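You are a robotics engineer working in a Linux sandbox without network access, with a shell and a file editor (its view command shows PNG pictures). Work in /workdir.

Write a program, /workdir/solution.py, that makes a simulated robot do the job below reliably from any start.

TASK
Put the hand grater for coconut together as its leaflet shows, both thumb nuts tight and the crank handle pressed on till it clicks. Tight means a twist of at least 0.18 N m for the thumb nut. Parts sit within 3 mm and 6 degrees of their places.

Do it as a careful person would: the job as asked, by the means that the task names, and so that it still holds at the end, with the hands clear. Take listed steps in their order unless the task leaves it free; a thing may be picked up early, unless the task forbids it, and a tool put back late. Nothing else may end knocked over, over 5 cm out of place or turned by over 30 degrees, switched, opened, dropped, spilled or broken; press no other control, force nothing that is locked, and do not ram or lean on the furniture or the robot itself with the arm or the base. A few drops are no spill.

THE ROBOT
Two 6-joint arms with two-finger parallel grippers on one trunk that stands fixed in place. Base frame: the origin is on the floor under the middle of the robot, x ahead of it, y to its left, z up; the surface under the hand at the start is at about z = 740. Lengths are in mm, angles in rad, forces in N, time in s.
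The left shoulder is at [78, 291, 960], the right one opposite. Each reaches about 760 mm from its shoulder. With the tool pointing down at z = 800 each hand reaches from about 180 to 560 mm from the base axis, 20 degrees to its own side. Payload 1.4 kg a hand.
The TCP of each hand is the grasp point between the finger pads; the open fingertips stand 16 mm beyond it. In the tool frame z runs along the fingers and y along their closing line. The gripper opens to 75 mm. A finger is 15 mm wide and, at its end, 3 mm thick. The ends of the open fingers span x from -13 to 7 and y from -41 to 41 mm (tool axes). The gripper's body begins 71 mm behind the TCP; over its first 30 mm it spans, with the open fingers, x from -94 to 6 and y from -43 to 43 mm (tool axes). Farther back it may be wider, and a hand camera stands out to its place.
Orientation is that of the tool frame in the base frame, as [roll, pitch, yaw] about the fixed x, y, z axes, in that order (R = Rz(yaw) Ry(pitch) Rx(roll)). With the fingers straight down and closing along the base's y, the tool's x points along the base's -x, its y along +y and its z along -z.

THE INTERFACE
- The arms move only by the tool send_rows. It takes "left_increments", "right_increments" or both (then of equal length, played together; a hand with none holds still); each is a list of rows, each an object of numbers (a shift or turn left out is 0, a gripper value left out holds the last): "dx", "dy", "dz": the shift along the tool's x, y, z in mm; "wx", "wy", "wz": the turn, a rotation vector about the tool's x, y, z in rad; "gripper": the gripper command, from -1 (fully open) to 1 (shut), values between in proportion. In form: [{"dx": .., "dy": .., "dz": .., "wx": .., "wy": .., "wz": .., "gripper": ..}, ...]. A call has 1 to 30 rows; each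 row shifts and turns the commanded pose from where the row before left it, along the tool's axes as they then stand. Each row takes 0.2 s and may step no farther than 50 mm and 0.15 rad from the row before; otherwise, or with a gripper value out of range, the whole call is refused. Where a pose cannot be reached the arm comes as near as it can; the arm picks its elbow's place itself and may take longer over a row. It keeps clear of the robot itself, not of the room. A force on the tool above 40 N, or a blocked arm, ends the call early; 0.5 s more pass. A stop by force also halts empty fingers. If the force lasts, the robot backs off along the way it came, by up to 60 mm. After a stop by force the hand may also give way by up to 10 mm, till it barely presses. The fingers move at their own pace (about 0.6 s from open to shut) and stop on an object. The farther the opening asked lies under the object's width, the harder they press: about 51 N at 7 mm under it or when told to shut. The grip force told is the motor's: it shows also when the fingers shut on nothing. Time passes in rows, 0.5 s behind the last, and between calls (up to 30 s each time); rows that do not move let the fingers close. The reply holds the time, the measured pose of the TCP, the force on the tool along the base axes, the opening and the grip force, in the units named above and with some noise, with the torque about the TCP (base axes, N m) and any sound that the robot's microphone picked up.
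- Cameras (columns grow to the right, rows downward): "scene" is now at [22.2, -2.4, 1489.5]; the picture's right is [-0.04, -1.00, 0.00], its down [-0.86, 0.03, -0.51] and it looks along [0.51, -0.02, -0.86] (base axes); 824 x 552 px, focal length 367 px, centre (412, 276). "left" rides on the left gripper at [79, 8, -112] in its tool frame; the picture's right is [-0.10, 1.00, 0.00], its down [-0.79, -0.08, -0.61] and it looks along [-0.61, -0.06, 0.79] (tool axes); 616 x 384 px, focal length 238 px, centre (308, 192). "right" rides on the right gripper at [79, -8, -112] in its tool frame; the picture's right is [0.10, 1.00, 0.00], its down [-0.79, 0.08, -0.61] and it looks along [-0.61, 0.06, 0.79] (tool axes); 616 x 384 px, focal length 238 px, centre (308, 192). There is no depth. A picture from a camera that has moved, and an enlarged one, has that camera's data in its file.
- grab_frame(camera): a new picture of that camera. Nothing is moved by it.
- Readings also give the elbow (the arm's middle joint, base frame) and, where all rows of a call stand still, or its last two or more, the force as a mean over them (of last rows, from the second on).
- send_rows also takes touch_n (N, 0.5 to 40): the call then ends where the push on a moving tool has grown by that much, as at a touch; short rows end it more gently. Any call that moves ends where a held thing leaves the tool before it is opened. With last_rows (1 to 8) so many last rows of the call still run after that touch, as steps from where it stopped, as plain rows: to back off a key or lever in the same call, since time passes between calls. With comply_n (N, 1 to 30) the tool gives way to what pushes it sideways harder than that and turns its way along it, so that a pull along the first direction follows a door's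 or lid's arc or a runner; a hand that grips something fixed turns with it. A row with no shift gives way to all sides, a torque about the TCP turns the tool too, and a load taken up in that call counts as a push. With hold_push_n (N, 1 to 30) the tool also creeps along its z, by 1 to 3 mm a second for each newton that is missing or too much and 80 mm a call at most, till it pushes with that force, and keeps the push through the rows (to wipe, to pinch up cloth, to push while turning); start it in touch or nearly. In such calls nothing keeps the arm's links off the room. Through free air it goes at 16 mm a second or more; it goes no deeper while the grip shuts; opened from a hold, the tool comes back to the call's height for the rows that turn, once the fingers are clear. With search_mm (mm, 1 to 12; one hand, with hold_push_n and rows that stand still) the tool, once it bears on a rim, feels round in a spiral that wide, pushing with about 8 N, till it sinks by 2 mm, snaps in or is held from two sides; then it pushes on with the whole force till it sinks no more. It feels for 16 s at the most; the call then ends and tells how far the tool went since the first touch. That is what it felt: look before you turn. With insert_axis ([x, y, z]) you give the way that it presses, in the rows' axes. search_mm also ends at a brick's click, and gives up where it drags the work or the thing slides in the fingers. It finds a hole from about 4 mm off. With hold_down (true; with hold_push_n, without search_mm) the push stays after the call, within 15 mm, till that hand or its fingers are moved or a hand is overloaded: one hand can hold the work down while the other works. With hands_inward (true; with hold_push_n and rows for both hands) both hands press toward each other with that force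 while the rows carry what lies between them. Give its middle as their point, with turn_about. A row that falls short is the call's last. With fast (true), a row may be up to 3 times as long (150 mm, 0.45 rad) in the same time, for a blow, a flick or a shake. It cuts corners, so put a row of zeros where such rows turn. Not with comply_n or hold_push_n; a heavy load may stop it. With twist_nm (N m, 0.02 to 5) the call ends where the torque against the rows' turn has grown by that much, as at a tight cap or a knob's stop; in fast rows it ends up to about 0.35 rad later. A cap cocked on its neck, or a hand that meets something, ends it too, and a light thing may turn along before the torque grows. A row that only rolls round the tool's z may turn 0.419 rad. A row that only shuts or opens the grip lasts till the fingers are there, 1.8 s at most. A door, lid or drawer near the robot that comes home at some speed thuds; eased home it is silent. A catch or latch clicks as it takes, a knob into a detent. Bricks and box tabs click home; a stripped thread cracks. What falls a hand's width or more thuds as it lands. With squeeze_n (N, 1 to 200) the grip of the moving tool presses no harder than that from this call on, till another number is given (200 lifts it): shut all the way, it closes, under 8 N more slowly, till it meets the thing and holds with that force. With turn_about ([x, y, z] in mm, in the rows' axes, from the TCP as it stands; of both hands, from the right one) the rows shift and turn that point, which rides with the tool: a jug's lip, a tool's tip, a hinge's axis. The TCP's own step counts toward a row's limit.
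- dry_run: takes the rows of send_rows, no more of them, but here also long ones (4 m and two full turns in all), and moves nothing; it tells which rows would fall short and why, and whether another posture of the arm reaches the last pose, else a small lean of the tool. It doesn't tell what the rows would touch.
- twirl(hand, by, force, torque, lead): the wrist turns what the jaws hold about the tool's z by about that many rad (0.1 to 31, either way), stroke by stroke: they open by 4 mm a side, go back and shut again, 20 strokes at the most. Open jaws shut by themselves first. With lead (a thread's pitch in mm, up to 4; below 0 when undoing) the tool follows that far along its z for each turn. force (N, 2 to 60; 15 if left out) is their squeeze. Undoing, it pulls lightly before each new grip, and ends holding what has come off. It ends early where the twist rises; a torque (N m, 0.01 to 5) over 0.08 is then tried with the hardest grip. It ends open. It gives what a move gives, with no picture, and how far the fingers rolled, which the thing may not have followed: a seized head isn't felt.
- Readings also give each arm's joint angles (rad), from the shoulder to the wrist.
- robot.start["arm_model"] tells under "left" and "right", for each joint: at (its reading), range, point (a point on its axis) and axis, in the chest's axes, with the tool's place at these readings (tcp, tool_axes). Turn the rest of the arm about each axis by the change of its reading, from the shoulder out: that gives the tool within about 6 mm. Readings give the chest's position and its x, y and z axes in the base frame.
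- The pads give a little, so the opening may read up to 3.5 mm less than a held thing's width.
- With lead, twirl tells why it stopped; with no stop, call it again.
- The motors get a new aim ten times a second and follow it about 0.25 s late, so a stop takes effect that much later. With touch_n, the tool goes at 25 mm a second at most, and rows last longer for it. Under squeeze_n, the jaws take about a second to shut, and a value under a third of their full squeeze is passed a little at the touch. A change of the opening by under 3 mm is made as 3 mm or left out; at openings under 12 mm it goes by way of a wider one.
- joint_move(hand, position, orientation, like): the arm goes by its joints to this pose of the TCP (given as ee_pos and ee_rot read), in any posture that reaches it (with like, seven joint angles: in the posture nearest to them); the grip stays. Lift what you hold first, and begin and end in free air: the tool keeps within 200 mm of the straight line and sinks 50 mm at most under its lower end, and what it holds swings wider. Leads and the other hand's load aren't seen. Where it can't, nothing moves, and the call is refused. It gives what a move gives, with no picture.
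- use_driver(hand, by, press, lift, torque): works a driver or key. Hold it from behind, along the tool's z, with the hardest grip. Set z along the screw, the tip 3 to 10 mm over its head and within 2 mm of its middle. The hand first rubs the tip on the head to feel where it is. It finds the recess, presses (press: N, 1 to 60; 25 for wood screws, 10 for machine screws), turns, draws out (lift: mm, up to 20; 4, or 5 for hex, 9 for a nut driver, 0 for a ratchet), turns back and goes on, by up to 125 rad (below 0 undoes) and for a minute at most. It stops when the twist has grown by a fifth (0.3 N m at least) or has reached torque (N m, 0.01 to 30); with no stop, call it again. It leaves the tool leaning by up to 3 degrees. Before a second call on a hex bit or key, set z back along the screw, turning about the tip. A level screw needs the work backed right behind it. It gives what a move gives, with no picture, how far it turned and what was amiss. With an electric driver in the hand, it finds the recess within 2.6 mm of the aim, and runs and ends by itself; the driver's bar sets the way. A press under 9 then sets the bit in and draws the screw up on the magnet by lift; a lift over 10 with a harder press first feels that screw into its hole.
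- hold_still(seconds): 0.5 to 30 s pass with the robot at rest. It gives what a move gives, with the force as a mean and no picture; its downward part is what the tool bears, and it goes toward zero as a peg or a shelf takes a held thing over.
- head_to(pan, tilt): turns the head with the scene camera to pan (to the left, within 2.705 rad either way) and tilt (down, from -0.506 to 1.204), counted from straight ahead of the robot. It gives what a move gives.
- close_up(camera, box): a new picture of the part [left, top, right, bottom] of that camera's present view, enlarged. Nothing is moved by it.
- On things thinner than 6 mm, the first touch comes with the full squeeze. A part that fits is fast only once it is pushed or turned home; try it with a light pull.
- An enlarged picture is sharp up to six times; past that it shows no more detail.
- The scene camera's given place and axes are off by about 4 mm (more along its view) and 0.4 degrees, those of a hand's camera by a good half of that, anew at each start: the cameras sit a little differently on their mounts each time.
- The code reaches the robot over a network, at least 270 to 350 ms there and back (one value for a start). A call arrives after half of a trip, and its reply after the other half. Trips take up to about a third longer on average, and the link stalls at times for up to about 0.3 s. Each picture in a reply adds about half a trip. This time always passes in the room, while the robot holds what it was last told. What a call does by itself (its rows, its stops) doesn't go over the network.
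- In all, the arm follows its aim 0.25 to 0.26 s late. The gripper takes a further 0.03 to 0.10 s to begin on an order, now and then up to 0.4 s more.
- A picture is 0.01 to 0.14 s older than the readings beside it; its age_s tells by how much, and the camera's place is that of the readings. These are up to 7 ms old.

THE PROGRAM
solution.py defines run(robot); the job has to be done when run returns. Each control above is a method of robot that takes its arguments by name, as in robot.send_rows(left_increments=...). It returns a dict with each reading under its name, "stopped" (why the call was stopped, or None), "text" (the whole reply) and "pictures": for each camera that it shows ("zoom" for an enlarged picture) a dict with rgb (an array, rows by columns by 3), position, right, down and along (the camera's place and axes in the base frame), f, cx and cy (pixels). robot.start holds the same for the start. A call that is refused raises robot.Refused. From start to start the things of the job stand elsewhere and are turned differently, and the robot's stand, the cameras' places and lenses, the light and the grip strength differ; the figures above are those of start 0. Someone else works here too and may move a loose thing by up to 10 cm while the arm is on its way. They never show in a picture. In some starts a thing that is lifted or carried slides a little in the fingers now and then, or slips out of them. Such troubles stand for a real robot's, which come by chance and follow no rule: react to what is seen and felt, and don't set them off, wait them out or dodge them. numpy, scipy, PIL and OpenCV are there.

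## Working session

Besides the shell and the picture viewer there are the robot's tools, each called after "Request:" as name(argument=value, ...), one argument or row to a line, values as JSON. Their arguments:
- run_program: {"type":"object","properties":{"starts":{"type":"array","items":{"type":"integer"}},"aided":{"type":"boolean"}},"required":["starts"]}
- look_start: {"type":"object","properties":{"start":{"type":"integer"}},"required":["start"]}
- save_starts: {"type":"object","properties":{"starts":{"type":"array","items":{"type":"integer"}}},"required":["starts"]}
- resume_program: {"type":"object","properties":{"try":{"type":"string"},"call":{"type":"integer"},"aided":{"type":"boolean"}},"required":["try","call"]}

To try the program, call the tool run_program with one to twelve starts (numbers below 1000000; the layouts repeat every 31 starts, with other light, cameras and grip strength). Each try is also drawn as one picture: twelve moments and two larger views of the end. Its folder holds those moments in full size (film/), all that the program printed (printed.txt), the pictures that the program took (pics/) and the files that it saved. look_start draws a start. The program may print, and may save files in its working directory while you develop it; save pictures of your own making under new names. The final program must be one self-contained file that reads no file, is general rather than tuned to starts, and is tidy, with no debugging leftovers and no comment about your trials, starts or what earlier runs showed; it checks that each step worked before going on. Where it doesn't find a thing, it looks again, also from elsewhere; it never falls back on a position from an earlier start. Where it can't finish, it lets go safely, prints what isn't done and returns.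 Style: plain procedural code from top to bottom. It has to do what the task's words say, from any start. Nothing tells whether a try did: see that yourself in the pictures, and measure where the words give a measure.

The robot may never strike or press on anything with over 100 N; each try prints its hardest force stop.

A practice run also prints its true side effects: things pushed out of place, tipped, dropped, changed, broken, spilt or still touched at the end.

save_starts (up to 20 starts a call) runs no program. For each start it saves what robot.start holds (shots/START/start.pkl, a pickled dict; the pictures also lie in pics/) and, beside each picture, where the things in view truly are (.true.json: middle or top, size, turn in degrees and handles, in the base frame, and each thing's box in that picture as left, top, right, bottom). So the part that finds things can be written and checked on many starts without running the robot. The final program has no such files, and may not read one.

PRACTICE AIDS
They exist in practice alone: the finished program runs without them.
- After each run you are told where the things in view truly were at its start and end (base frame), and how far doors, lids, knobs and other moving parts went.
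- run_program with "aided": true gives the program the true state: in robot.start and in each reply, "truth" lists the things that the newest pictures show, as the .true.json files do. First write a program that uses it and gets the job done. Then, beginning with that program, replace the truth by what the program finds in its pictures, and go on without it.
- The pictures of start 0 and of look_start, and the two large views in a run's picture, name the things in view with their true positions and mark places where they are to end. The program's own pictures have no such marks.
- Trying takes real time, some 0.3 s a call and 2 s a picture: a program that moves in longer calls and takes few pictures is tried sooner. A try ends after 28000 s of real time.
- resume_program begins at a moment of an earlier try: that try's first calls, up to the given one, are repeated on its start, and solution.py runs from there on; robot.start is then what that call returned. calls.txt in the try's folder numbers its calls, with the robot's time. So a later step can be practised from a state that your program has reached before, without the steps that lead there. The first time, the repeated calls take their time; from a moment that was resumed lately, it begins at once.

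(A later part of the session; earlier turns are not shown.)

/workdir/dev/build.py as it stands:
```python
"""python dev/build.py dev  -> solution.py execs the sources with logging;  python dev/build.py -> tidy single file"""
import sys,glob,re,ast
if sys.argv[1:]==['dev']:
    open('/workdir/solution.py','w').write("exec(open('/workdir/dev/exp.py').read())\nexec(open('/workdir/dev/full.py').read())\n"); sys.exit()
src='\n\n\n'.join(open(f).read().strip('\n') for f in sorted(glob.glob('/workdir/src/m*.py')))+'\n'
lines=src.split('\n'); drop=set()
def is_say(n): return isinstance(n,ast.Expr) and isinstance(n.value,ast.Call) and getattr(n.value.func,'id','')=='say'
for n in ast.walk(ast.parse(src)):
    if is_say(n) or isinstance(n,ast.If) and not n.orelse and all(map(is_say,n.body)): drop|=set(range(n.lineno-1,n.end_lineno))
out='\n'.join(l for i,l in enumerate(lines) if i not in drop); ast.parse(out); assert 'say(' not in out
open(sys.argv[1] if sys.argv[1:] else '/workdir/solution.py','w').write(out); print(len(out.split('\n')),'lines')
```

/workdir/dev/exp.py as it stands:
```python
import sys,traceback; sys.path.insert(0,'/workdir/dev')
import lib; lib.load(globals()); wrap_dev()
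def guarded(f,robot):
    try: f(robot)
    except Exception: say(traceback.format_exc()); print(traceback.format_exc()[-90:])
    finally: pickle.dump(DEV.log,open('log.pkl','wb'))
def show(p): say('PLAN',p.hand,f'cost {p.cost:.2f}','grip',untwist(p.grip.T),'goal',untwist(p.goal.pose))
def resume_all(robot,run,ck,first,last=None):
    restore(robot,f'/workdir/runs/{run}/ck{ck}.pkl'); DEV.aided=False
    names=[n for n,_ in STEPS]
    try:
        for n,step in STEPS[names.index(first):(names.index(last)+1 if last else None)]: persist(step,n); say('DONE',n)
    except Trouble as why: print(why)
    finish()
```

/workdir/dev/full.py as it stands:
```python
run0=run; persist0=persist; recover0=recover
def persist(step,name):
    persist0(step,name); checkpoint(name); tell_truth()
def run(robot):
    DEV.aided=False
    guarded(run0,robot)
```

```bash
cd /workdir && ls && wc -l src/*
```

```text
dev
pics
runs
shots
solution.py
src
start0
tmp
    28 src/m0_head.py
   133 src/m1_geometry.py
    79 src/m2_parts.py
   215 src/m3_arms.py
   199 src/m4_vision.py
   295 src/m5_motion.py
   295 src/m6_plan.py
   313 src/m6a_find.py
   297 src/m7_handle.py
   387 src/m8_steps.py
   188 src/m8a_tow.py
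   155 src/m9_run.py
  2584 total
```

```bash
cd /workdir && python dev/build.py && python tmp/lint.py; awk 'length>130' solution.py | head; wc -l solution.py; cp solution.py tmp/solution_058pre.py; python dev/build.py dev && cat solution.py | head -40
```

```text
2573 lines
unused top []
attrs never read {None}
2572 solution.py
exec(open('/workdir/dev/exp.py').read())
exec(open('/workdir/dev/full.py').read())
```

Request:
run_program(
  starts=[207,208,209,211,212,214,215,216,213,210,224,232],
  aided=false,
)

```text
start 207: the program ran to its end; ended at 1273 s after 585 calls; force stops 0; side effects: none; picture: runs/058_start207/film.png
truly, at the start (base frame, mm): grater frame middle [578.0, 18.0, 812.0], turned -88.0 degrees; catch pan middle [399.0, 225.0, 758.0], turned -86.0 degrees; bearing block middle [402.0, 133.0, 762.0], turned -24.0 degrees; bearing block middle [538.0, -226.0, 762.0], turned 159.0 degrees; pinned roller middle [431.0, -10.0, 763.0], turned -172.0 degrees; feed hopper middle [585.0, 218.0, 765.0], turned -87.0 degrees; wooden pusher middle [621.0, -194.0, 781.0], turned -120.0 degrees; crank handle middle [395.0, -186.0, 753.0], turned 22.0 degrees; thumb nut middle [337.0, 132.0, 754.0], turned -77.0 degrees; thumb nut middle [485.0, -203.0, 754.0], turned -14.0 degrees; flour box middle [413.0, -460.0, 760.0], turned 0.0 degrees; coconut milk brick middle [393.0, -370.0, 758.0], turned 2.0 degrees; brown carton left bottom flap middle [393.0, -615.0, 749.0], turned to 0.0 degrees (shut 90.0, open 0.0); brown carton front bottom flap middle [389.0, -650.0, 742.0], turned to 0.0 degrees (shut 90.0, open 0.0); pandan paste box middle [488.0, -365.0, 757.0], turned -87.0 degrees; brown carton left wall middle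 [483.0, -615.0, 749.0], turned to 2.0 degrees (shut 90.0, open 0.0)
truly, at the end (base frame, mm): grater frame middle [435.0, -27.0, 812.0], turned -91.0 degrees; catch pan middle [435.0, -26.0, 776.0], turned -92.0 degrees; bearing block middle [436.0, 34.0, 844.0], turned 89.0 degrees; bearing block middle [434.0, -87.0, 844.0], turned 89.0 degrees; pinned roller middle [435.0, -40.0, 840.0], turned 179.0 degrees; feed hopper middle [435.0, -26.0, 893.0], turned -92.0 degrees; wooden pusher middle [435.0, -26.0, 915.0], turned -92.0 degrees; thumb nut middle [382.0, 35.0, 885.0], turned 55.0 degrees; thumb nut middle [489.0, -88.0, 885.0], turned -30.0 degrees; flour box middle [413.0, -460.0, 760.0], turned 0.0 degrees; coconut milk brick middle [393.0, -370.0, 758.0], turned 2.0 degrees; brown carton left bottom flap middle [393.0, -615.0, 749.0], turned to 0.0 degrees (shut 90.0, open 0.0); brown carton front bottom flap middle [389.0, -650.0, 742.0], turned to 0.0 degrees (shut 90.0, open 0.0); pandan paste box middle [488.0, -365.0, 757.0], turned -87.0 degrees; brown carton left wall middle [483.0, -615.0, 749.0], turned to 2.0 degrees (shut 90.0, open 0.0)
truly, parts that move: brown carton left bottom flap turns from 90 (shut) to 0 (open) degrees: 0 at the start, 0 to 0 on the way, 0 at the end; brown carton front bottom flap turns from 90 (shut) to 0 (open) degrees: 0 at the start, 0 to 0 on the way, 0 at the end; brown carton left wall turns from 90 (shut) to 0 (open) degrees: 2 at the start, 2 to 2 on the way, 2 at the end
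The grater is put together.

start 208: the program ran to its end; ended at 1230 s after 551 calls; force stops 0; side effects: none; picture: runs/058_start208/film.png
truly, at the start (base frame, mm): grater frame middle [497.0, -59.0, 812.0], turned 79.0 degrees; catch pan middle [341.0, 180.0, 758.0], turned 175.0 degrees; bearing block middle [276.0, -22.0, 762.0], turned 31.0 degrees; bearing block middle [252.0, 83.0, 762.0], turned -1.0 degrees; pinned roller middle [349.0, -38.0, 763.0], turned -179.0 degrees; feed hopper middle [505.0, 158.0, 765.0], turned -9.0 degrees; wooden pusher middle [466.0, -260.0, 781.0], turned -134.0 degrees; crank handle middle [309.0, -249.0, 753.0], turned 10.0 degrees; thumb nut middle [282.0, -101.0, 754.0], turned -88.0 degrees; thumb nut middle [242.0, -332.0, 754.0], turned -87.0 degrees; coconut milk brick middle [293.0, -420.0, 758.0], turned 2.0 degrees; pandan paste box middle [388.0, -415.0, 757.0], turned -87.0 degrees; shipping label middle [503.0, -410.0, 815.0], turned -90.0 degrees; label feeder middle [529.0, -410.0, 777.0], turned -90.0 degrees; flour box middle [313.0, -510.0, 760.0], turned 0.0 degrees
truly, at the end (base frame, mm): grater frame middle [448.0, -62.0, 812.0], turned 76.0 degrees; catch pan middle [447.0, -62.0, 776.0], turned 75.0 degrees; bearing block middle [463.0, -3.0, 844.0], turned 77.0 degrees; pinned roller middle [445.0, -74.0, 840.0], turned 167.0 degrees; feed hopper middle [447.0, -61.0, 893.0], turned 76.0 degrees; wooden pusher middle [448.0, -60.0, 915.0], turned -103.0 degrees; crank handle middle [421.0, -179.0, 813.0], turned -13.0 degrees; thumb nut middle [409.0, 10.0, 885.0], turned -72.0 degrees; thumb nut middle [488.0, -133.0, 885.0], turned 77.0 degrees; coconut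 milk brick middle [293.0, -420.0, 758.0], turned 2.0 degrees; flour box middle [313.0, -510.0, 760.0], turned 0.0 degrees; pandan paste box middle [388.0, -415.0, 757.0], turned -87.0 degrees; brown carton left bottom flap middle [293.0, -665.0, 749.0], turned to 0.0 degrees (shut 90.0, open 0.0); brown carton front bottom flap middle [289.0, -700.0, 742.0], turned to 0.0 degrees (shut 90.0, open 0.0); brown carton left wall middle [383.0, -665.0, 749.0], turned to 2.0 degrees (shut 90.0, open 0.0); shipping label middle [503.0, -410.0, 815.0], turned -90.0 degrees
truly, parts that move: brown carton left bottom flap turns from 90 (shut) to 0 (open) degrees: 0 at the start, 0 to 0 on the way, 0 at the end; brown carton front bottom flap turns from 90 (shut) to 0 (open) degrees: 0 at the start, 0 to 0 on the way, 0 at the end; brown carton left wall turns from 90 (shut) to 0 (open) degrees: 2 at the start, 2 to 2 on the way, 2 at the end
The grater is put together.

start 209: the program ran to its end; ended at 1319 s after 588 calls; force stops 0; side effects: none; picture: runs/058_start209/film.png
truly, at the start (base frame, mm): grater frame middle [558.0, 66.0, 812.0], turned -86.0 degrees; catch pan middle [371.0, 299.0, 758.0], turned -93.0 degrees; bearing block middle [297.0, 203.0, 762.0], turned 43.0 degrees; bearing block middle [385.0, 184.0, 762.0], turned 84.0 degrees; pinned roller middle [413.0, 39.0, 763.0], turned 171.0 degrees; feed hopper middle [548.0, 267.0, 765.0], turned -90.0 degrees; wooden pusher middle [549.0, -165.0, 781.0], turned -63.0 degrees; crank handle middle [366.0, -168.0, 753.0], turned 17.0 degrees; thumb nut middle [332.0, 101.0, 754.0], turned 64.0 degrees; thumb nut middle [451.0, -108.0, 754.0], turned 167.0 degrees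; flour box middle [363.0, -410.0, 760.0], turned 0.0 degrees; coconut milk brick middle [343.0, -320.0, 758.0], turned 2.0 degrees; brown carton left bottom flap middle [343.0, -565.0, 749.0], turned to 0.0 degrees (shut 90.0, open 0.0); pandan paste box middle [438.0, -315.0, 757.0], turned -87.0 degrees; brown carton front bottom flap middle [339.0, -600.0, 742.0], turned to 0.0 degrees (shut 90.0, open 0.0); brown carton left wall middle [433.0, -565.0, 749.0], turned to 2.0 degrees (shut 90.0, open 0.0)
truly, at the end (base frame, mm): grater frame middle [404.0, 32.0, 812.0], turned -92.0 degrees; catch pan middle [403.0, 32.0, 776.0], turned 87.0 degrees; bearing block middle [403.0, -28.0, 844.0], turned -91.0 degrees; bearing block middle [406.0, 93.0, 844.0], turned 88.0 degrees; pinned roller middle [403.0, 19.0, 840.0], turned 179.0 degrees; feed hopper middle [404.0, 33.0, 893.0], turned 88.0 degrees; wooden pusher middle [404.0, 33.0, 915.0], turned -91.0 degrees; crank handle middle [401.0, -89.0, 813.0], turned -1.0 degrees; thumb nut middle [351.0, 94.0, 885.0], turned -59.0 degrees; thumb nut middle [457.0, -30.0, 885.0], turned 149.0 degrees; flour box middle [363.0, -410.0, 760.0], turned 0.0 degrees; brown carton left bottom flap middle [343.0, -565.0, 749.0], turned to 0.0 degrees (shut 90.0, open 0.0); coconut milk brick middle [343.0, -320.0, 758.0], turned 2.0 degrees; brown carton front bottom flap middle [339.0, -600.0, 742.0], turned to 0.0 degrees (shut 90.0, open 0.0); brown carton left wall middle [433.0, -565.0, 749.0], turned to 2.0 degrees (shut 90.0, open 0.0); brown carton middle [433.0, -600.0, 742.0], turned -90.0 degrees
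truly, parts that move: brown carton left bottom flap turns from 90 (shut) to 0 (open) degrees: 0 at the start, 0 to 0 on the way, 0 at the end; brown carton front bottom flap turns from 90 (shut) to 0 (open) degrees: 0 at the start, 0 to 0 on the way, 0 at the end; brown carton left wall turns from 90 (shut) to 0 (open) degrees: 2 at the start, 2 to 2 on the way, 2 at the end
hopper: the left arm stopped: out of reach
The grater is put together.

start 211: the program ran to its end; ended at 1287 s after 585 calls; force stops 0; side effects: none; picture: runs/058_start211/film.png
truly, at the start (base frame, mm): grater frame middle [425.0, 71.0, 812.0], turned -87.0 degrees; catch pan middle [275.0, 279.0, 758.0], turned -83.0 degrees; bearing block middle [330.0, -141.0, 762.0], turned 143.0 degrees; bearing block middle [283.0, 186.0, 762.0], turned -132.0 degrees; pinned roller middle [255.0, 39.0, 763.0], turned 176.0 degrees; feed hopper middle [433.0, 267.0, 765.0], turned -92.0 degrees; wooden pusher middle [461.0, -131.0, 781.0], turned 36.0 degrees; crank handle middle [239.0, -106.0, 753.0], turned 1.0 degrees; thumb nut middle [363.0, -221.0, 754.0], turned 160.0 degrees; thumb nut middle [233.0, -180.0, 754.0], turned 100.0 degrees; shipping label middle [453.0, -310.0, 815.0], turned -90.0 degrees; pandan paste box middle [338.0, -315.0, 757.0], turned -87.0 degrees; coconut milk brick middle [243.0, -320.0, 758.0], turned 2.0 degrees; label feeder middle [479.0, -310.0, 777.0], turned -90.0 degrees; flour box middle [263.0, -410.0, 760.0], turned 0.0 degrees; brown carton left wall middle [333.0, -565.0, 749.0], turned to 2.0 degrees (shut 90.0, open 0.0)
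truly, at the end (base frame, mm): grater frame middle [425.0, 71.0, 812.0], turned -87.0 degrees; catch pan middle [425.0, 72.0, 776.0], turned 93.0 degrees; bearing block middle [429.0, 11.0, 844.0], turned 94.0 degrees; pinned roller middle [426.0, 59.0, 840.0], turned -176.0 degrees; feed hopper middle [425.0, 72.0, 893.0], turned -86.0 degrees; wooden pusher middle [425.0, 72.0, 915.0], turned -86.0 degrees; crank handle middle [428.0, -49.0, 813.0], turned -177.0 degrees; thumb nut middle [367.0, 128.0, 885.0], turned -123.0 degrees; thumb nut middle [484.0, 15.0, 885.0], turned 151.0 degrees; flour box middle [263.0, -410.0, 760.0], turned 0.0 degrees; brown carton left bottom flap middle [243.0, -565.0, 749.0], turned to 0.0 degrees (shut 90.0, open 0.0); brown carton front bottom flap middle [239.0, -600.0, 742.0], turned to 0.0 degrees (shut 90.0, open 0.0); coconut milk brick middle [243.0, -320.0, 758.0], turned 2.0 degrees; brown carton left wall middle [333.0, -565.0, 749.0], turned to 2.0 degrees (shut 90.0, open 0.0); brown carton middle [333.0, -600.0, 742.0], turned -90.0 degrees; pandan paste box middle [338.0, -315.0, 757.0], turned -87.0 degrees
truly, parts that move: brown carton left wall turns from 90 (shut) to 0 (open) degrees: 2 at the start, 2 to 2 on the way, 2 at the end; brown carton left bottom flap turns from 90 (shut) to 0 (open) degrees: 0 at the start, 0 to 0 on the way, 0 at the end; brown carton front bottom flap turns from 90 (shut) to 0 (open) degrees: 0 at the start, 0 to 0 on the way, 0 at the end
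crank: the right camera does not find the crank
pusher: the left arm stopped: stopped in row 22 (left hand): the held thing left the tool; the commanded pose is now the measured one
pusher: the left arm stopped: stopped in row 12 (left hand): the held thing left the tool; the commanded pose is now the measured one
The grater is put together.

start 212: the program ran to its end; ended at 1420 s after 641 calls; force stops 0; side effects: none; picture: runs/058_start212/film.png
truly, at the start (base frame, mm): grater frame middle [542.0, 75.0, 812.0], turned -89.0 degrees; catch pan middle [377.0, 283.0, 758.0], turned -81.0 degrees; bearing block middle [482.0, -86.0, 762.0], turned -38.0 degrees; bearing block middle [403.0, 170.0, 762.0], turned -47.0 degrees; pinned roller middle [395.0, 19.0, 763.0], turned 178.0 degrees; feed hopper middle [542.0, 271.0, 765.0], turned -90.0 degrees; wooden pusher middle [497.0, -182.0, 781.0], turned 91.0 degrees; crank handle middle [340.0, -162.0, 753.0], turned -14.0 degrees; thumb nut middle [344.0, 187.0, 754.0], turned 68.0 degrees; thumb nut middle [424.0, -126.0, 754.0], turned -36.0 degrees; flour box middle [363.0, -410.0, 760.0], turned 0.0 degrees; coconut milk brick middle [343.0, -320.0, 758.0], turned 2.0 degrees; brown carton left bottom flap middle [343.0, -565.0, 749.0], turned to 0.0 degrees (shut 90.0, open 0.0); brown carton front bottom flap middle [339.0, -600.0, 742.0], turned to 0.0 degrees (shut 90.0, open 0.0); brown carton left wall middle [433.0, -565.0, 749.0], turned to 2.0 degrees (shut 90.0, open 0.0); pandan paste box middle [438.0, -315.0, 757.0], turned -87.0 degrees
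truly, at the end (base frame, mm): grater frame middle [402.0, 15.0, 812.0], turned -93.0 degrees; catch pan middle [401.0, 15.0, 776.0], turned -94.0 degrees; bearing block middle [398.0, -46.0, 844.0], turned -93.0 degrees; bearing block middle [405.0, 75.0, 844.0], turned -93.0 degrees; pinned roller middle [401.0, 2.0, 840.0], turned 177.0 degrees; feed hopper middle [401.0, 15.0, 893.0], turned 87.0 degrees; wooden pusher middle [401.0, 15.0, 915.0], turned 87.0 degrees; crank handle middle [390.0, -105.0, 814.0], turned 177.0 degrees; thumb nut middle [350.0, 77.0, 885.0], turned 53.0 degrees; thumb nut middle [453.0, -48.0, 885.0], turned -144.0 degrees; flour box middle [363.0, -410.0, 760.0], turned 0.0 degrees; brown carton left bottom flap middle [343.0, -565.0, 749.0], turned to 0.0 degrees (shut 90.0, open 0.0); brown carton front bottom flap middle [339.0, -600.0, 742.0], turned to 0.0 degrees (shut 90.0, open 0.0); coconut milk brick middle [343.0, -320.0, 758.0], turned 2.0 degrees; brown carton left wall middle [433.0, -565.0, 749.0], turned to 2.0 degrees (shut 90.0, open 0.0); pandan paste box middle [438.0, -315.0, 757.0], turned -87.0 degrees
truly, parts that move: brown carton left bottom flap turns from 90 (shut) to 0 (open) degrees: 0 at the start, 0 to 0 on the way, 0 at the end; brown carton front bottom flap turns from 90 (shut) to 0 (open) degrees: 0 at the start, 0 to 0 on the way, 0 at the end; brown carton left wall turns from 90 (shut) to 0 (open) degrees: 2 at the start, 2 to 2 on the way, 2 at the end; brown carton left top flap turns from 90 (shut) to 0 (open) degrees: 0 at the start, 0 to 0 on the way, 0 at the end
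pan: the left camera does not find the pan
block 2: the left camera does not find the block 2
hopper: the left arm stopped: out of reach
The grater is put together.

start 214: the program ran to its end; ended at 1332 s after 600 calls; force stops 0; side effects: none; picture: runs/058_start214/film.png
truly, at the start (base frame, mm): grater frame middle [549.0, -67.0, 812.0], turned 83.0 degrees; catch pan middle [340.0, 181.0, 758.0], turned -91.0 degrees; bearing block middle [322.0, 80.0, 762.0], turned -163.0 degrees; bearing block middle [452.0, -253.0, 762.0], turned -141.0 degrees; pinned roller middle [399.0, -9.0, 763.0], turned -180.0 degrees; feed hopper middle [561.0, 137.0, 765.0], turned -96.0 degrees; wooden pusher middle [320.0, -327.0, 781.0], turned -85.0 degrees; crank handle middle [329.0, -170.0, 753.0], turned 22.0 degrees; thumb nut middle [324.0, -20.0, 754.0], turned -125.0 degrees; thumb nut middle [567.0, -251.0, 754.0], turned -150.0 degrees; coconut milk brick middle [343.0, -420.0, 758.0], turned 2.0 degrees; pandan paste box middle [438.0, -415.0, 757.0], turned -87.0 degrees; shipping label middle [553.0, -410.0, 815.0], turned -90.0 degrees; flour box middle [363.0, -510.0, 760.0], turned 0.0 degrees; label feeder middle [579.0, -410.0, 777.0], turned -90.0 degrees
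truly, at the end (base frame, mm): grater frame middle [462.0, -109.0, 812.0], turned 82.0 degrees; catch pan middle [464.0, -109.0, 776.0], turned -97.0 degrees; bearing block middle [471.0, -49.0, 844.0], turned -98.0 degrees; pinned roller middle [461.0, -122.0, 840.0], turned 172.0 degrees; feed hopper middle [463.0, -109.0, 893.0], turned -98.0 degrees; wooden pusher middle [463.0, -108.0, 915.0], turned -98.0 degrees; crank handle middle [447.0, -228.0, 813.0], turned -8.0 degrees; thumb nut middle [416.0, -42.0, 885.0], turned -147.0 degrees; thumb nut middle [509.0, -176.0, 885.0], turned -160.0 degrees; coconut milk brick middle [343.0, -420.0, 758.0], turned 2.0 degrees; flour box middle [363.0, -510.0, 760.0], turned 0.0 degrees; brown carton left bottom flap middle [343.0, -665.0, 749.0], turned to 0.0 degrees (shut 90.0, open 0.0); pandan paste box middle [438.0, -415.0, 757.0], turned -87.0 degrees; brown carton front bottom flap middle [339.0, -700.0, 742.0], turned to 0.0 degrees (shut 90.0, open 0.0); brown carton left wall middle [433.0, -665.0, 749.0], turned to 2.0 degrees (shut 90.0, open 0.0); shipping label middle [553.0, -410.0, 815.0], turned -90.0 degrees
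truly, parts that move: brown carton left bottom flap turns from 90 (shut) to 0 (open) degrees: 0 at the start, 0 to 0 on the way, 0 at the end; brown carton front bottom flap turns from 90 (shut) to 0 (open) degrees: 0 at the start, 0 to 0 on the way, 0 at the end; brown carton left wall turns from 90 (shut) to 0 (open) degrees: 2 at the start, 2 to 2 on the way, 2 at the end; brown carton left top flap turns from 90 (shut) to 0 (open) degrees: 0 at the start, 0 to 0 on the way, 0 at the end
hopper: the left camera does not find the hopper
The grater is put together.

start 215: the program ran to its end; ended at 1210 s after 533 calls; force stops 0; side effects: none; picture: runs/058_start215/film.png
truly, at the start (base frame, mm): grater frame middle [559.0, -34.0, 812.0], turned -96.0 degrees; catch pan middle [337.0, 173.0, 758.0], turned -163.0 degrees; bearing block middle [438.0, 197.0, 762.0], turned -83.0 degrees; bearing block middle [325.0, 8.0, 762.0], turned -118.0 degrees; pinned roller middle [398.0, -39.0, 763.0], turned -178.0 degrees; feed hopper middle [549.0, 171.0, 765.0], turned -92.0 degrees; wooden pusher middle [323.0, -332.0, 781.0], turned -33.0 degrees; crank handle middle [380.0, -222.0, 753.0], turned 14.0 degrees; thumb nut middle [331.0, -43.0, 754.0], turned -82.0 degrees; thumb nut middle [309.0, -117.0, 754.0], turned 105.0 degrees; coconut milk brick middle [343.0, -420.0, 758.0], turned 2.0 degrees; pandan paste box middle [438.0, -415.0, 757.0], turned -87.0 degrees; shipping label middle [553.0, -410.0, 815.0], turned -90.0 degrees; flour box middle [363.0, -510.0, 760.0], turned 0.0 degrees; label feeder middle [579.0, -410.0, 777.0], turned -90.0 degrees
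truly, at the end (base frame, mm): grater frame middle [463.0, -71.0, 812.0], turned -99.0 degrees; catch pan middle [462.0, -70.0, 776.0], turned 81.0 degrees; bearing block middle [473.0, -11.0, 844.0], turned -99.0 degrees; bearing block middle [454.0, -130.0, 844.0], turned 81.0 degrees; pinned roller middle [461.0, -83.0, 840.0], turned 171.0 degrees; feed hopper middle [464.0, -70.0, 893.0], turned -99.0 degrees; wooden pusher middle [463.0, -70.0, 915.0], turned 81.0 degrees; crank handle middle [445.0, -189.0, 813.0], turned 6.0 degrees; thumb nut middle [508.0, -138.0, 885.0], turned -157.0 degrees; thumb nut middle [418.0, -3.0, 885.0], turned 62.0 degrees; coconut milk brick middle [343.0, -420.0, 758.0], turned 2.0 degrees; flour box middle [363.0, -510.0, 760.0], turned 0.0 degrees; pandan paste box middle [438.0, -415.0, 757.0], turned -87.0 degrees; brown carton left bottom flap middle [343.0, -665.0, 749.0], turned to 0.0 degrees (shut 90.0, open 0.0); brown carton front bottom flap middle [339.0, -700.0, 742.0], turned to 0.0 degrees (shut 90.0, open 0.0); brown carton left wall middle [433.0, -665.0, 749.0], turned to 2.0 degrees (shut 90.0, open 0.0)
truly, parts that move: brown carton left bottom flap turns from 90 (shut) to 0 (open) degrees: 0 at the start, 0 to 0 on the way, 0 at the end; brown carton front bottom flap turns from 90 (shut) to 0 (open) degrees: 0 at the start, 0 to 0 on the way, 0 at the end; brown carton left wall turns from 90 (shut) to 0 (open) degrees: 2 at the start, 2 to 2 on the way, 2 at the end; brown carton left top flap turns from 90 (shut) to 0 (open) degrees: 0 at the start, 0 to 0 on the way, 0 at the end; brown carton front top flap turns from 90 (shut) to 0 (open) degrees: 0 at the start, 0 to 0 on the way, 0 at the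 end
The grater is put together.

start 216: the program ran to its end; ended at 1382 s after 617 calls; force stops 0; side effects: none; picture: runs/058_start216/film.png
truly, at the start (base frame, mm): grater frame middle [567.0, 58.0, 812.0], turned -82.0 degrees; catch pan middle [381.0, 282.0, 758.0], turned 102.0 degrees; bearing block middle [307.0, 161.0, 762.0], turned -84.0 degrees; bearing block middle [329.0, 92.0, 762.0], turned -83.0 degrees; pinned roller middle [414.0, 113.0, 763.0], turned 179.0 degrees; feed hopper middle [566.0, 264.0, 765.0], turned -98.0 degrees; wooden pusher middle [352.0, -246.0, 781.0], turned -179.0 degrees; crank handle middle [378.0, -113.0, 753.0], turned -12.0 degrees; thumb nut middle [550.0, -194.0, 754.0], turned 149.0 degrees; thumb nut middle [495.0, -196.0, 754.0], turned -47.0 degrees; flour box middle [363.0, -410.0, 760.0], turned 0.0 degrees; brown carton left bottom flap middle [343.0, -565.0, 749.0], turned to 0.0 degrees (shut 90.0, open 0.0); brown carton front bottom flap middle [339.0, -600.0, 742.0], turned to 0.0 degrees (shut 90.0, open 0.0); coconut milk brick middle [343.0, -320.0, 758.0], turned 2.0 degrees; brown carton left wall middle [433.0, -565.0, 749.0], turned to 2.0 degrees (shut 90.0, open 0.0); brown carton middle [433.0, -600.0, 742.0], turned -90.0 degrees
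truly, at the end (base frame, mm): grater frame middle [411.0, 63.0, 812.0], turned -91.0 degrees; catch pan middle [411.0, 65.0, 776.0], turned 87.0 degrees; bearing block middle [410.0, 2.0, 844.0], turned -90.0 degrees; pinned roller middle [410.0, 50.0, 840.0], turned 180.0 degrees; feed hopper middle [410.0, 63.0, 893.0], turned -91.0 degrees; wooden pusher middle [410.0, 64.0, 915.0], turned -91.0 degrees; crank handle middle [411.0, -57.0, 813.0], turned 0.0 degrees; thumb nut middle [356.0, 124.0, 885.0], turned 163.0 degrees; thumb nut middle [465.0, 2.0, 885.0], turned -19.0 degrees; flour box middle [363.0, -410.0, 760.0], turned 0.0 degrees; brown carton left bottom flap middle [343.0, -565.0, 749.0], turned to 0.0 degrees (shut 90.0, open 0.0); coconut milk brick middle [343.0, -320.0, 758.0], turned 2.0 degrees; brown carton front bottom flap middle [339.0, -600.0, 742.0], turned to 0.0 degrees (shut 90.0, open 0.0); brown carton left wall middle [433.0, -565.0, 749.0], turned to 2.0 degrees (shut 90.0, open 0.0); pandan paste box middle [438.0, -315.0, 757.0], turned -87.0 degrees; brown carton back bottom flap middle [339.0, -770.0, 752.0], turned to 0.0 degrees (shut 90.0, open 0.0)
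truly, parts that move: brown carton left bottom flap turns from 90 (shut) to 0 (open) degrees: 0 at the start, 0 to 0 on the way, 0 at the end; brown carton front bottom flap turns from 90 (shut) to 0 (open) degrees: 0 at the start, 0 to 0 on the way, 0 at the end; brown carton left wall turns from 90 (shut) to 0 (open) degrees: 2 at the start, 2 to 2 on the way, 2 at the end; brown carton left top flap turns from 90 (shut) to 0 (open) degrees: 0 at the start, 0 to 0 on the way, 0 at the end; brown carton back bottom flap turns from 90 (shut) to 0 (open) degrees: 0 at the start, 0 to 0 on the way, 0 at the end
frame: the left camera does not find the hopper
The grater is put together.

start 213: the program ran to its end; ended at 1610 s after 751 calls; force stops 0; side effects: none; picture: runs/058_start213/film.png
truly, at the start (base frame, mm): grater frame middle [545.0, 176.0, 812.0], turned -4.0 degrees; catch pan middle [314.0, 381.0, 758.0], turned 3.0 degrees; bearing block middle [306.0, 284.0, 762.0], turned -95.0 degrees; bearing block middle [300.0, 74.0, 762.0], turned -164.0 degrees; pinned roller middle [394.0, 170.0, 763.0], turned 180.0 degrees; feed hopper middle [494.0, 365.0, 765.0], turned -92.0 degrees; wooden pusher middle [464.0, -31.0, 781.0], turned 82.0 degrees; crank handle middle [360.0, -50.0, 753.0], turned -30.0 degrees; thumb nut middle [296.0, 178.0, 754.0], turned 109.0 degrees; thumb nut middle [528.0, -2.0, 754.0], turned 172.0 degrees; coconut milk brick middle [343.0, -220.0, 758.0], turned 2.0 degrees; pandan paste box middle [438.0, -215.0, 757.0], turned -87.0 degrees; shipping label middle [553.0, -210.0, 815.0], turned -90.0 degrees; flour box middle [363.0, -310.0, 760.0], turned 0.0 degrees; label feeder middle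 [579.0, -210.0, 777.0], turned -90.0 degrees
truly, at the end (base frame, mm): grater frame middle [465.0, 170.0, 812.0], turned -7.0 degrees; catch pan middle [465.0, 170.0, 776.0], turned -8.0 degrees; bearing block middle [405.0, 178.0, 844.0], turned -7.0 degrees; pinned roller middle [453.0, 172.0, 840.0], turned 83.0 degrees; feed hopper middle [464.0, 169.0, 893.0], turned 173.0 degrees; wooden pusher middle [464.0, 170.0, 915.0], turned -7.0 degrees; crank handle middle [346.0, 185.0, 813.0], turned -97.0 degrees; thumb nut middle [399.0, 123.0, 885.0], turned 37.0 degrees; thumb nut middle [532.0, 217.0, 885.0], turned 179.0 degrees; brown carton left bottom flap middle [343.0, -465.0, 749.0], turned to 0.0 degrees (shut 90.0, open 0.0); brown carton front bottom flap middle [339.0, -500.0, 742.0], turned to 0.0 degrees (shut 90.0, open 0.0); flour box middle [363.0, -310.0, 760.0], turned 0.0 degrees; brown carton left wall middle [433.0, -465.0, 749.0], turned to 2.0 degrees (shut 90.0, open 0.0); brown carton back bottom flap middle [339.0, -670.0, 752.0], turned to 0.0 degrees (shut 90.0, open 0.0); brown carton middle [433.0, -500.0, 742.0], turned -90.0 degrees; coconut milk brick middle [343.0, -220.0, 758.0], turned 2.0 degrees
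truly, parts that move: brown carton left bottom flap turns from 90 (shut) to 0 (open) degrees: 0 at the start, 0 to 0 on the way, 0 at the end; brown carton front bottom flap turns from 90 (shut) to 0 (open) degrees: 0 at the start, 0 to 0 on the way, 0 at the end; brown carton left wall turns from 90 (shut) to 0 (open) degrees: 2 at the start, 2 to 2 on the way, 2 at the end; brown carton back bottom flap turns from 90 (shut) to 0 (open) degrees: 0 at the start, 0 to 0 on the way, 0 at the end; brown carton left top flap turns from 90 (shut) to 0 (open) degrees: 0 at the start, 0 to 0 on the way, 0 at the end; brown carton front top flap turns from 90 (shut) to 0 (open) degrees: 0 at the start, 0 to 0 on the way, 0 at the end
pan: the left arm stopped: stopped in row 4 (left hand): the held thing left the tool; the commanded pose is now the measured one
pan: the pan is not in the middle
The grater is put together.

start 210: the program ran to its end; ended at 1379 s after 635 calls; force stops 0; side effects: none; picture: runs/058_start210/film.png
truly, at the start (base frame, mm): grater frame middle [607.0, -78.0, 812.0], turned -95.0 degrees; catch pan middle [412.0, 116.0, 758.0], turned -97.0 degrees; bearing block middle [391.0, -66.0, 762.0], turned 89.0 degrees; bearing block middle [386.0, -170.0, 762.0], turned -14.0 degrees; pinned roller middle [466.0, -59.0, 763.0], turned 175.0 degrees; feed hopper middle [615.0, 118.0, 765.0], turned -93.0 degrees; wooden pusher middle [556.0, -245.0, 781.0], turned -33.0 degrees; crank handle middle [412.0, -299.0, 753.0], turned -27.0 degrees; thumb nut middle [337.0, -129.0, 754.0], turned 73.0 degrees; thumb nut middle [434.0, -389.0, 754.0], turned 93.0 degrees; coconut milk brick middle [393.0, -470.0, 758.0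], turned 2.0 degrees; pandan paste box middle [488.0, -465.0, 757.0], turned -87.0 degrees; shipping label middle [603.0, -460.0, 815.0], turned -90.0 degrees; flour box middle [413.0, -560.0, 760.0], turned 0.0 degrees; label feeder middle [629.0, -460.0, 777.0], turned -90.0 degrees
truly, at the end (base frame, mm): grater frame middle [478.0, -129.0, 812.0], turned -97.0 degrees; catch pan middle [479.0, -129.0, 776.0], turned -98.0 degrees; bearing block middle [486.0, -69.0, 844.0], turned 83.0 degrees; bearing block middle [471.0, -188.0, 844.0], turned -97.0 degrees; pinned roller middle [476.0, -142.0, 840.0], turned 173.0 degrees; feed hopper middle [479.0, -129.0, 893.0], turned -97.0 degrees; wooden pusher middle [479.0, -128.0, 915.0], turned -97.0 degrees; crank handle middle [464.0, -248.0, 813.0], turned -7.0 degrees; thumb nut middle [431.0, -63.0, 885.0], turned 78.0 degrees; thumb nut middle [525.0, -195.0, 885.0], turned 84.0 degrees; coconut milk brick middle [393.0, -470.0, 758.0], turned 2.0 degrees; flour box middle [413.0, -560.0, 760.0], turned 0.0 degrees; pandan paste box middle [488.0, -465.0, 757.0], turned -87.0 degrees; brown carton left bottom flap middle [393.0, -715.0, 749.0], turned to 0.0 degrees (shut 90.0, open 0.0); brown carton front bottom flap middle [389.0, -750.0, 742.0], turned to 0.0 degrees (shut 90.0, open 0.0)
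truly, parts that move: brown carton left bottom flap turns from 90 (shut) to 0 (open) degrees: 0 at the start, 0 to 0 on the way, 0 at the end; brown carton front bottom flap turns from 90 (shut) to 0 (open) degrees: 0 at the start, 0 to 0 on the way, 0 at the end
block 1: the right camera does not find the block 1
The grater is put together.

start 224: the program ran to its end; ended at 1681 s after 767 calls; force stops 0; side effects: none; picture: runs/058_start224/film.png
truly, at the start (base frame, mm): grater frame middle [627.0, 98.0, 812.0], turned -39.0 degrees; catch pan middle [264.0, 152.0, 758.0], turned -40.0 degrees; bearing block middle [355.0, 106.0, 762.0], turned -23.0 degrees; bearing block middle [319.0, 30.0, 762.0], turned -33.0 degrees; pinned roller middle [480.0, 22.0, 763.0], turned -141.0 degrees; feed hopper middle [456.0, 229.0, 765.0], turned -45.0 degrees; wooden pusher middle [672.0, -107.0, 781.0], turned -146.0 degrees; crank handle middle [594.0, -167.0, 753.0], turned 42.0 degrees; thumb nut middle [408.0, -4.0, 754.0], turned 132.0 degrees; thumb nut middle [482.0, -121.0, 754.0], turned 41.0 degrees
truly, at the end (base frame, mm): grater frame middle [431.0, 120.0, 812.0], turned -43.0 degrees; catch pan middle [431.0, 120.0, 776.0], turned -43.0 degrees; bearing block middle [387.0, 161.0, 844.0], turned -43.0 degrees; pinned roller middle [441.0, 112.0, 840.0], turned -132.0 degrees; feed hopper middle [432.0, 121.0, 893.0], turned -43.0 degrees; wooden pusher middle [431.0, 120.0, 915.0], turned -43.0 degrees; crank handle middle [518.0, 36.0, 813.0], turned -132.0 degrees; thumb nut middle [513.0, 120.0, 885.0], turned -75.0 degrees; thumb nut middle [350.0, 121.0, 885.0], turned -2.0 degrees; door lever middle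 [467.0, 766.0, 1021.0], turned to -0.0 degrees (shut 0.0, open 40.0)
truly, parts that move: door lever turns from 0 (shut) to 40 (open) degrees: -0 at the start, -0 to -0 on the way, -0 at the end
pan: no free way for the right hand
nut 2: the right arm stopped: stopped in row 8 (right hand): the held thing left the tool; the commanded pose is now the measured one
The grater is put together.

start 232: the program ran to its end; ended at 1365 s after 620 calls; force stops 0; side effects: none; picture: runs/058_start232/film.png
truly, at the start (base frame, mm): grater frame middle [556.0, 45.0, 812.0], turned -88.0 degrees; catch pan middle [386.0, 254.0, 758.0], turned -176.0 degrees; bearing block middle [297.0, 183.0, 762.0], turned -90.0 degrees; bearing block middle [300.0, 69.0, 762.0], turned 101.0 degrees; pinned roller middle [405.0, 77.0, 763.0], turned 176.0 degrees; feed hopper middle [548.0, 255.0, 765.0], turned -101.0 degrees; wooden pusher middle [343.0, -236.0, 781.0], turned 33.0 degrees; crank handle middle [326.0, -120.0, 753.0], turned 20.0 degrees; thumb nut middle [474.0, -102.0, 754.0], turned -176.0 degrees; thumb nut middle [289.0, 119.0, 754.0], turned -1.0 degrees; coconut milk brick middle [343.0, -320.0, 758.0], turned 2.0 degrees; pandan paste box middle [438.0, -315.0, 757.0], turned -87.0 degrees; shipping label middle [553.0, -310.0, 815.0], turned -90.0 degrees; flour box middle [363.0, -410.0, 760.0], turned 0.0 degrees; label feeder middle [579.0, -310.0, 777.0], turned -90.0 degrees
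truly, at the end (base frame, mm): grater frame middle [393.0, 65.0, 812.0], turned -80.0 degrees; catch pan middle [394.0, 64.0, 776.0], turned 99.0 degrees; bearing block middle [404.0, 5.0, 844.0], turned -80.0 degrees; bearing block middle [383.0, 124.0, 844.0], turned 100.0 degrees; pinned roller middle [396.0, 52.0, 840.0], turned -170.0 degrees; feed hopper middle [393.0, 65.0, 893.0], turned 100.0 degrees; wooden pusher middle [392.0, 66.0, 915.0], turned 99.0 degrees; crank handle middle [410.0, -55.0, 813.0], turned -170.0 degrees; thumb nut middle [329.0, 115.0, 885.0], turned 177.0 degrees; thumb nut middle [457.0, 15.0, 885.0], turned -33.0 degrees; flour box middle [363.0, -410.0, 760.0], turned 0.0 degrees; brown carton left bottom flap middle [343.0, -565.0, 749.0], turned to 0.0 degrees (shut 90.0, open 0.0); coconut milk brick middle [343.0, -320.0, 758.0], turned 2.0 degrees; brown carton front bottom flap middle [339.0, -600.0, 742.0], turned to 0.0 degrees (shut 90.0, open 0.0); brown carton left wall middle [433.0, -565.0, 749.0], turned to 2.0 degrees (shut 90.0, open 0.0); pandan paste box middle [438.0, -315.0, 757.0], turned -87.0 degrees
truly, parts that move: brown carton left bottom flap turns from 90 (shut) to 0 (open) degrees: 0 at the start, 0 to 0 on the way, 0 at the end; brown carton front bottom flap turns from 90 (shut) to 0 (open) degrees: 0 at the start, 0 to 0 on the way, 0 at the end; brown carton left wall turns from 90 (shut) to 0 (open) degrees: 2 at the start, 2 to 2 on the way, 2 at the end
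roller: the left arm stopped: out of reach
The grater is put together.
```

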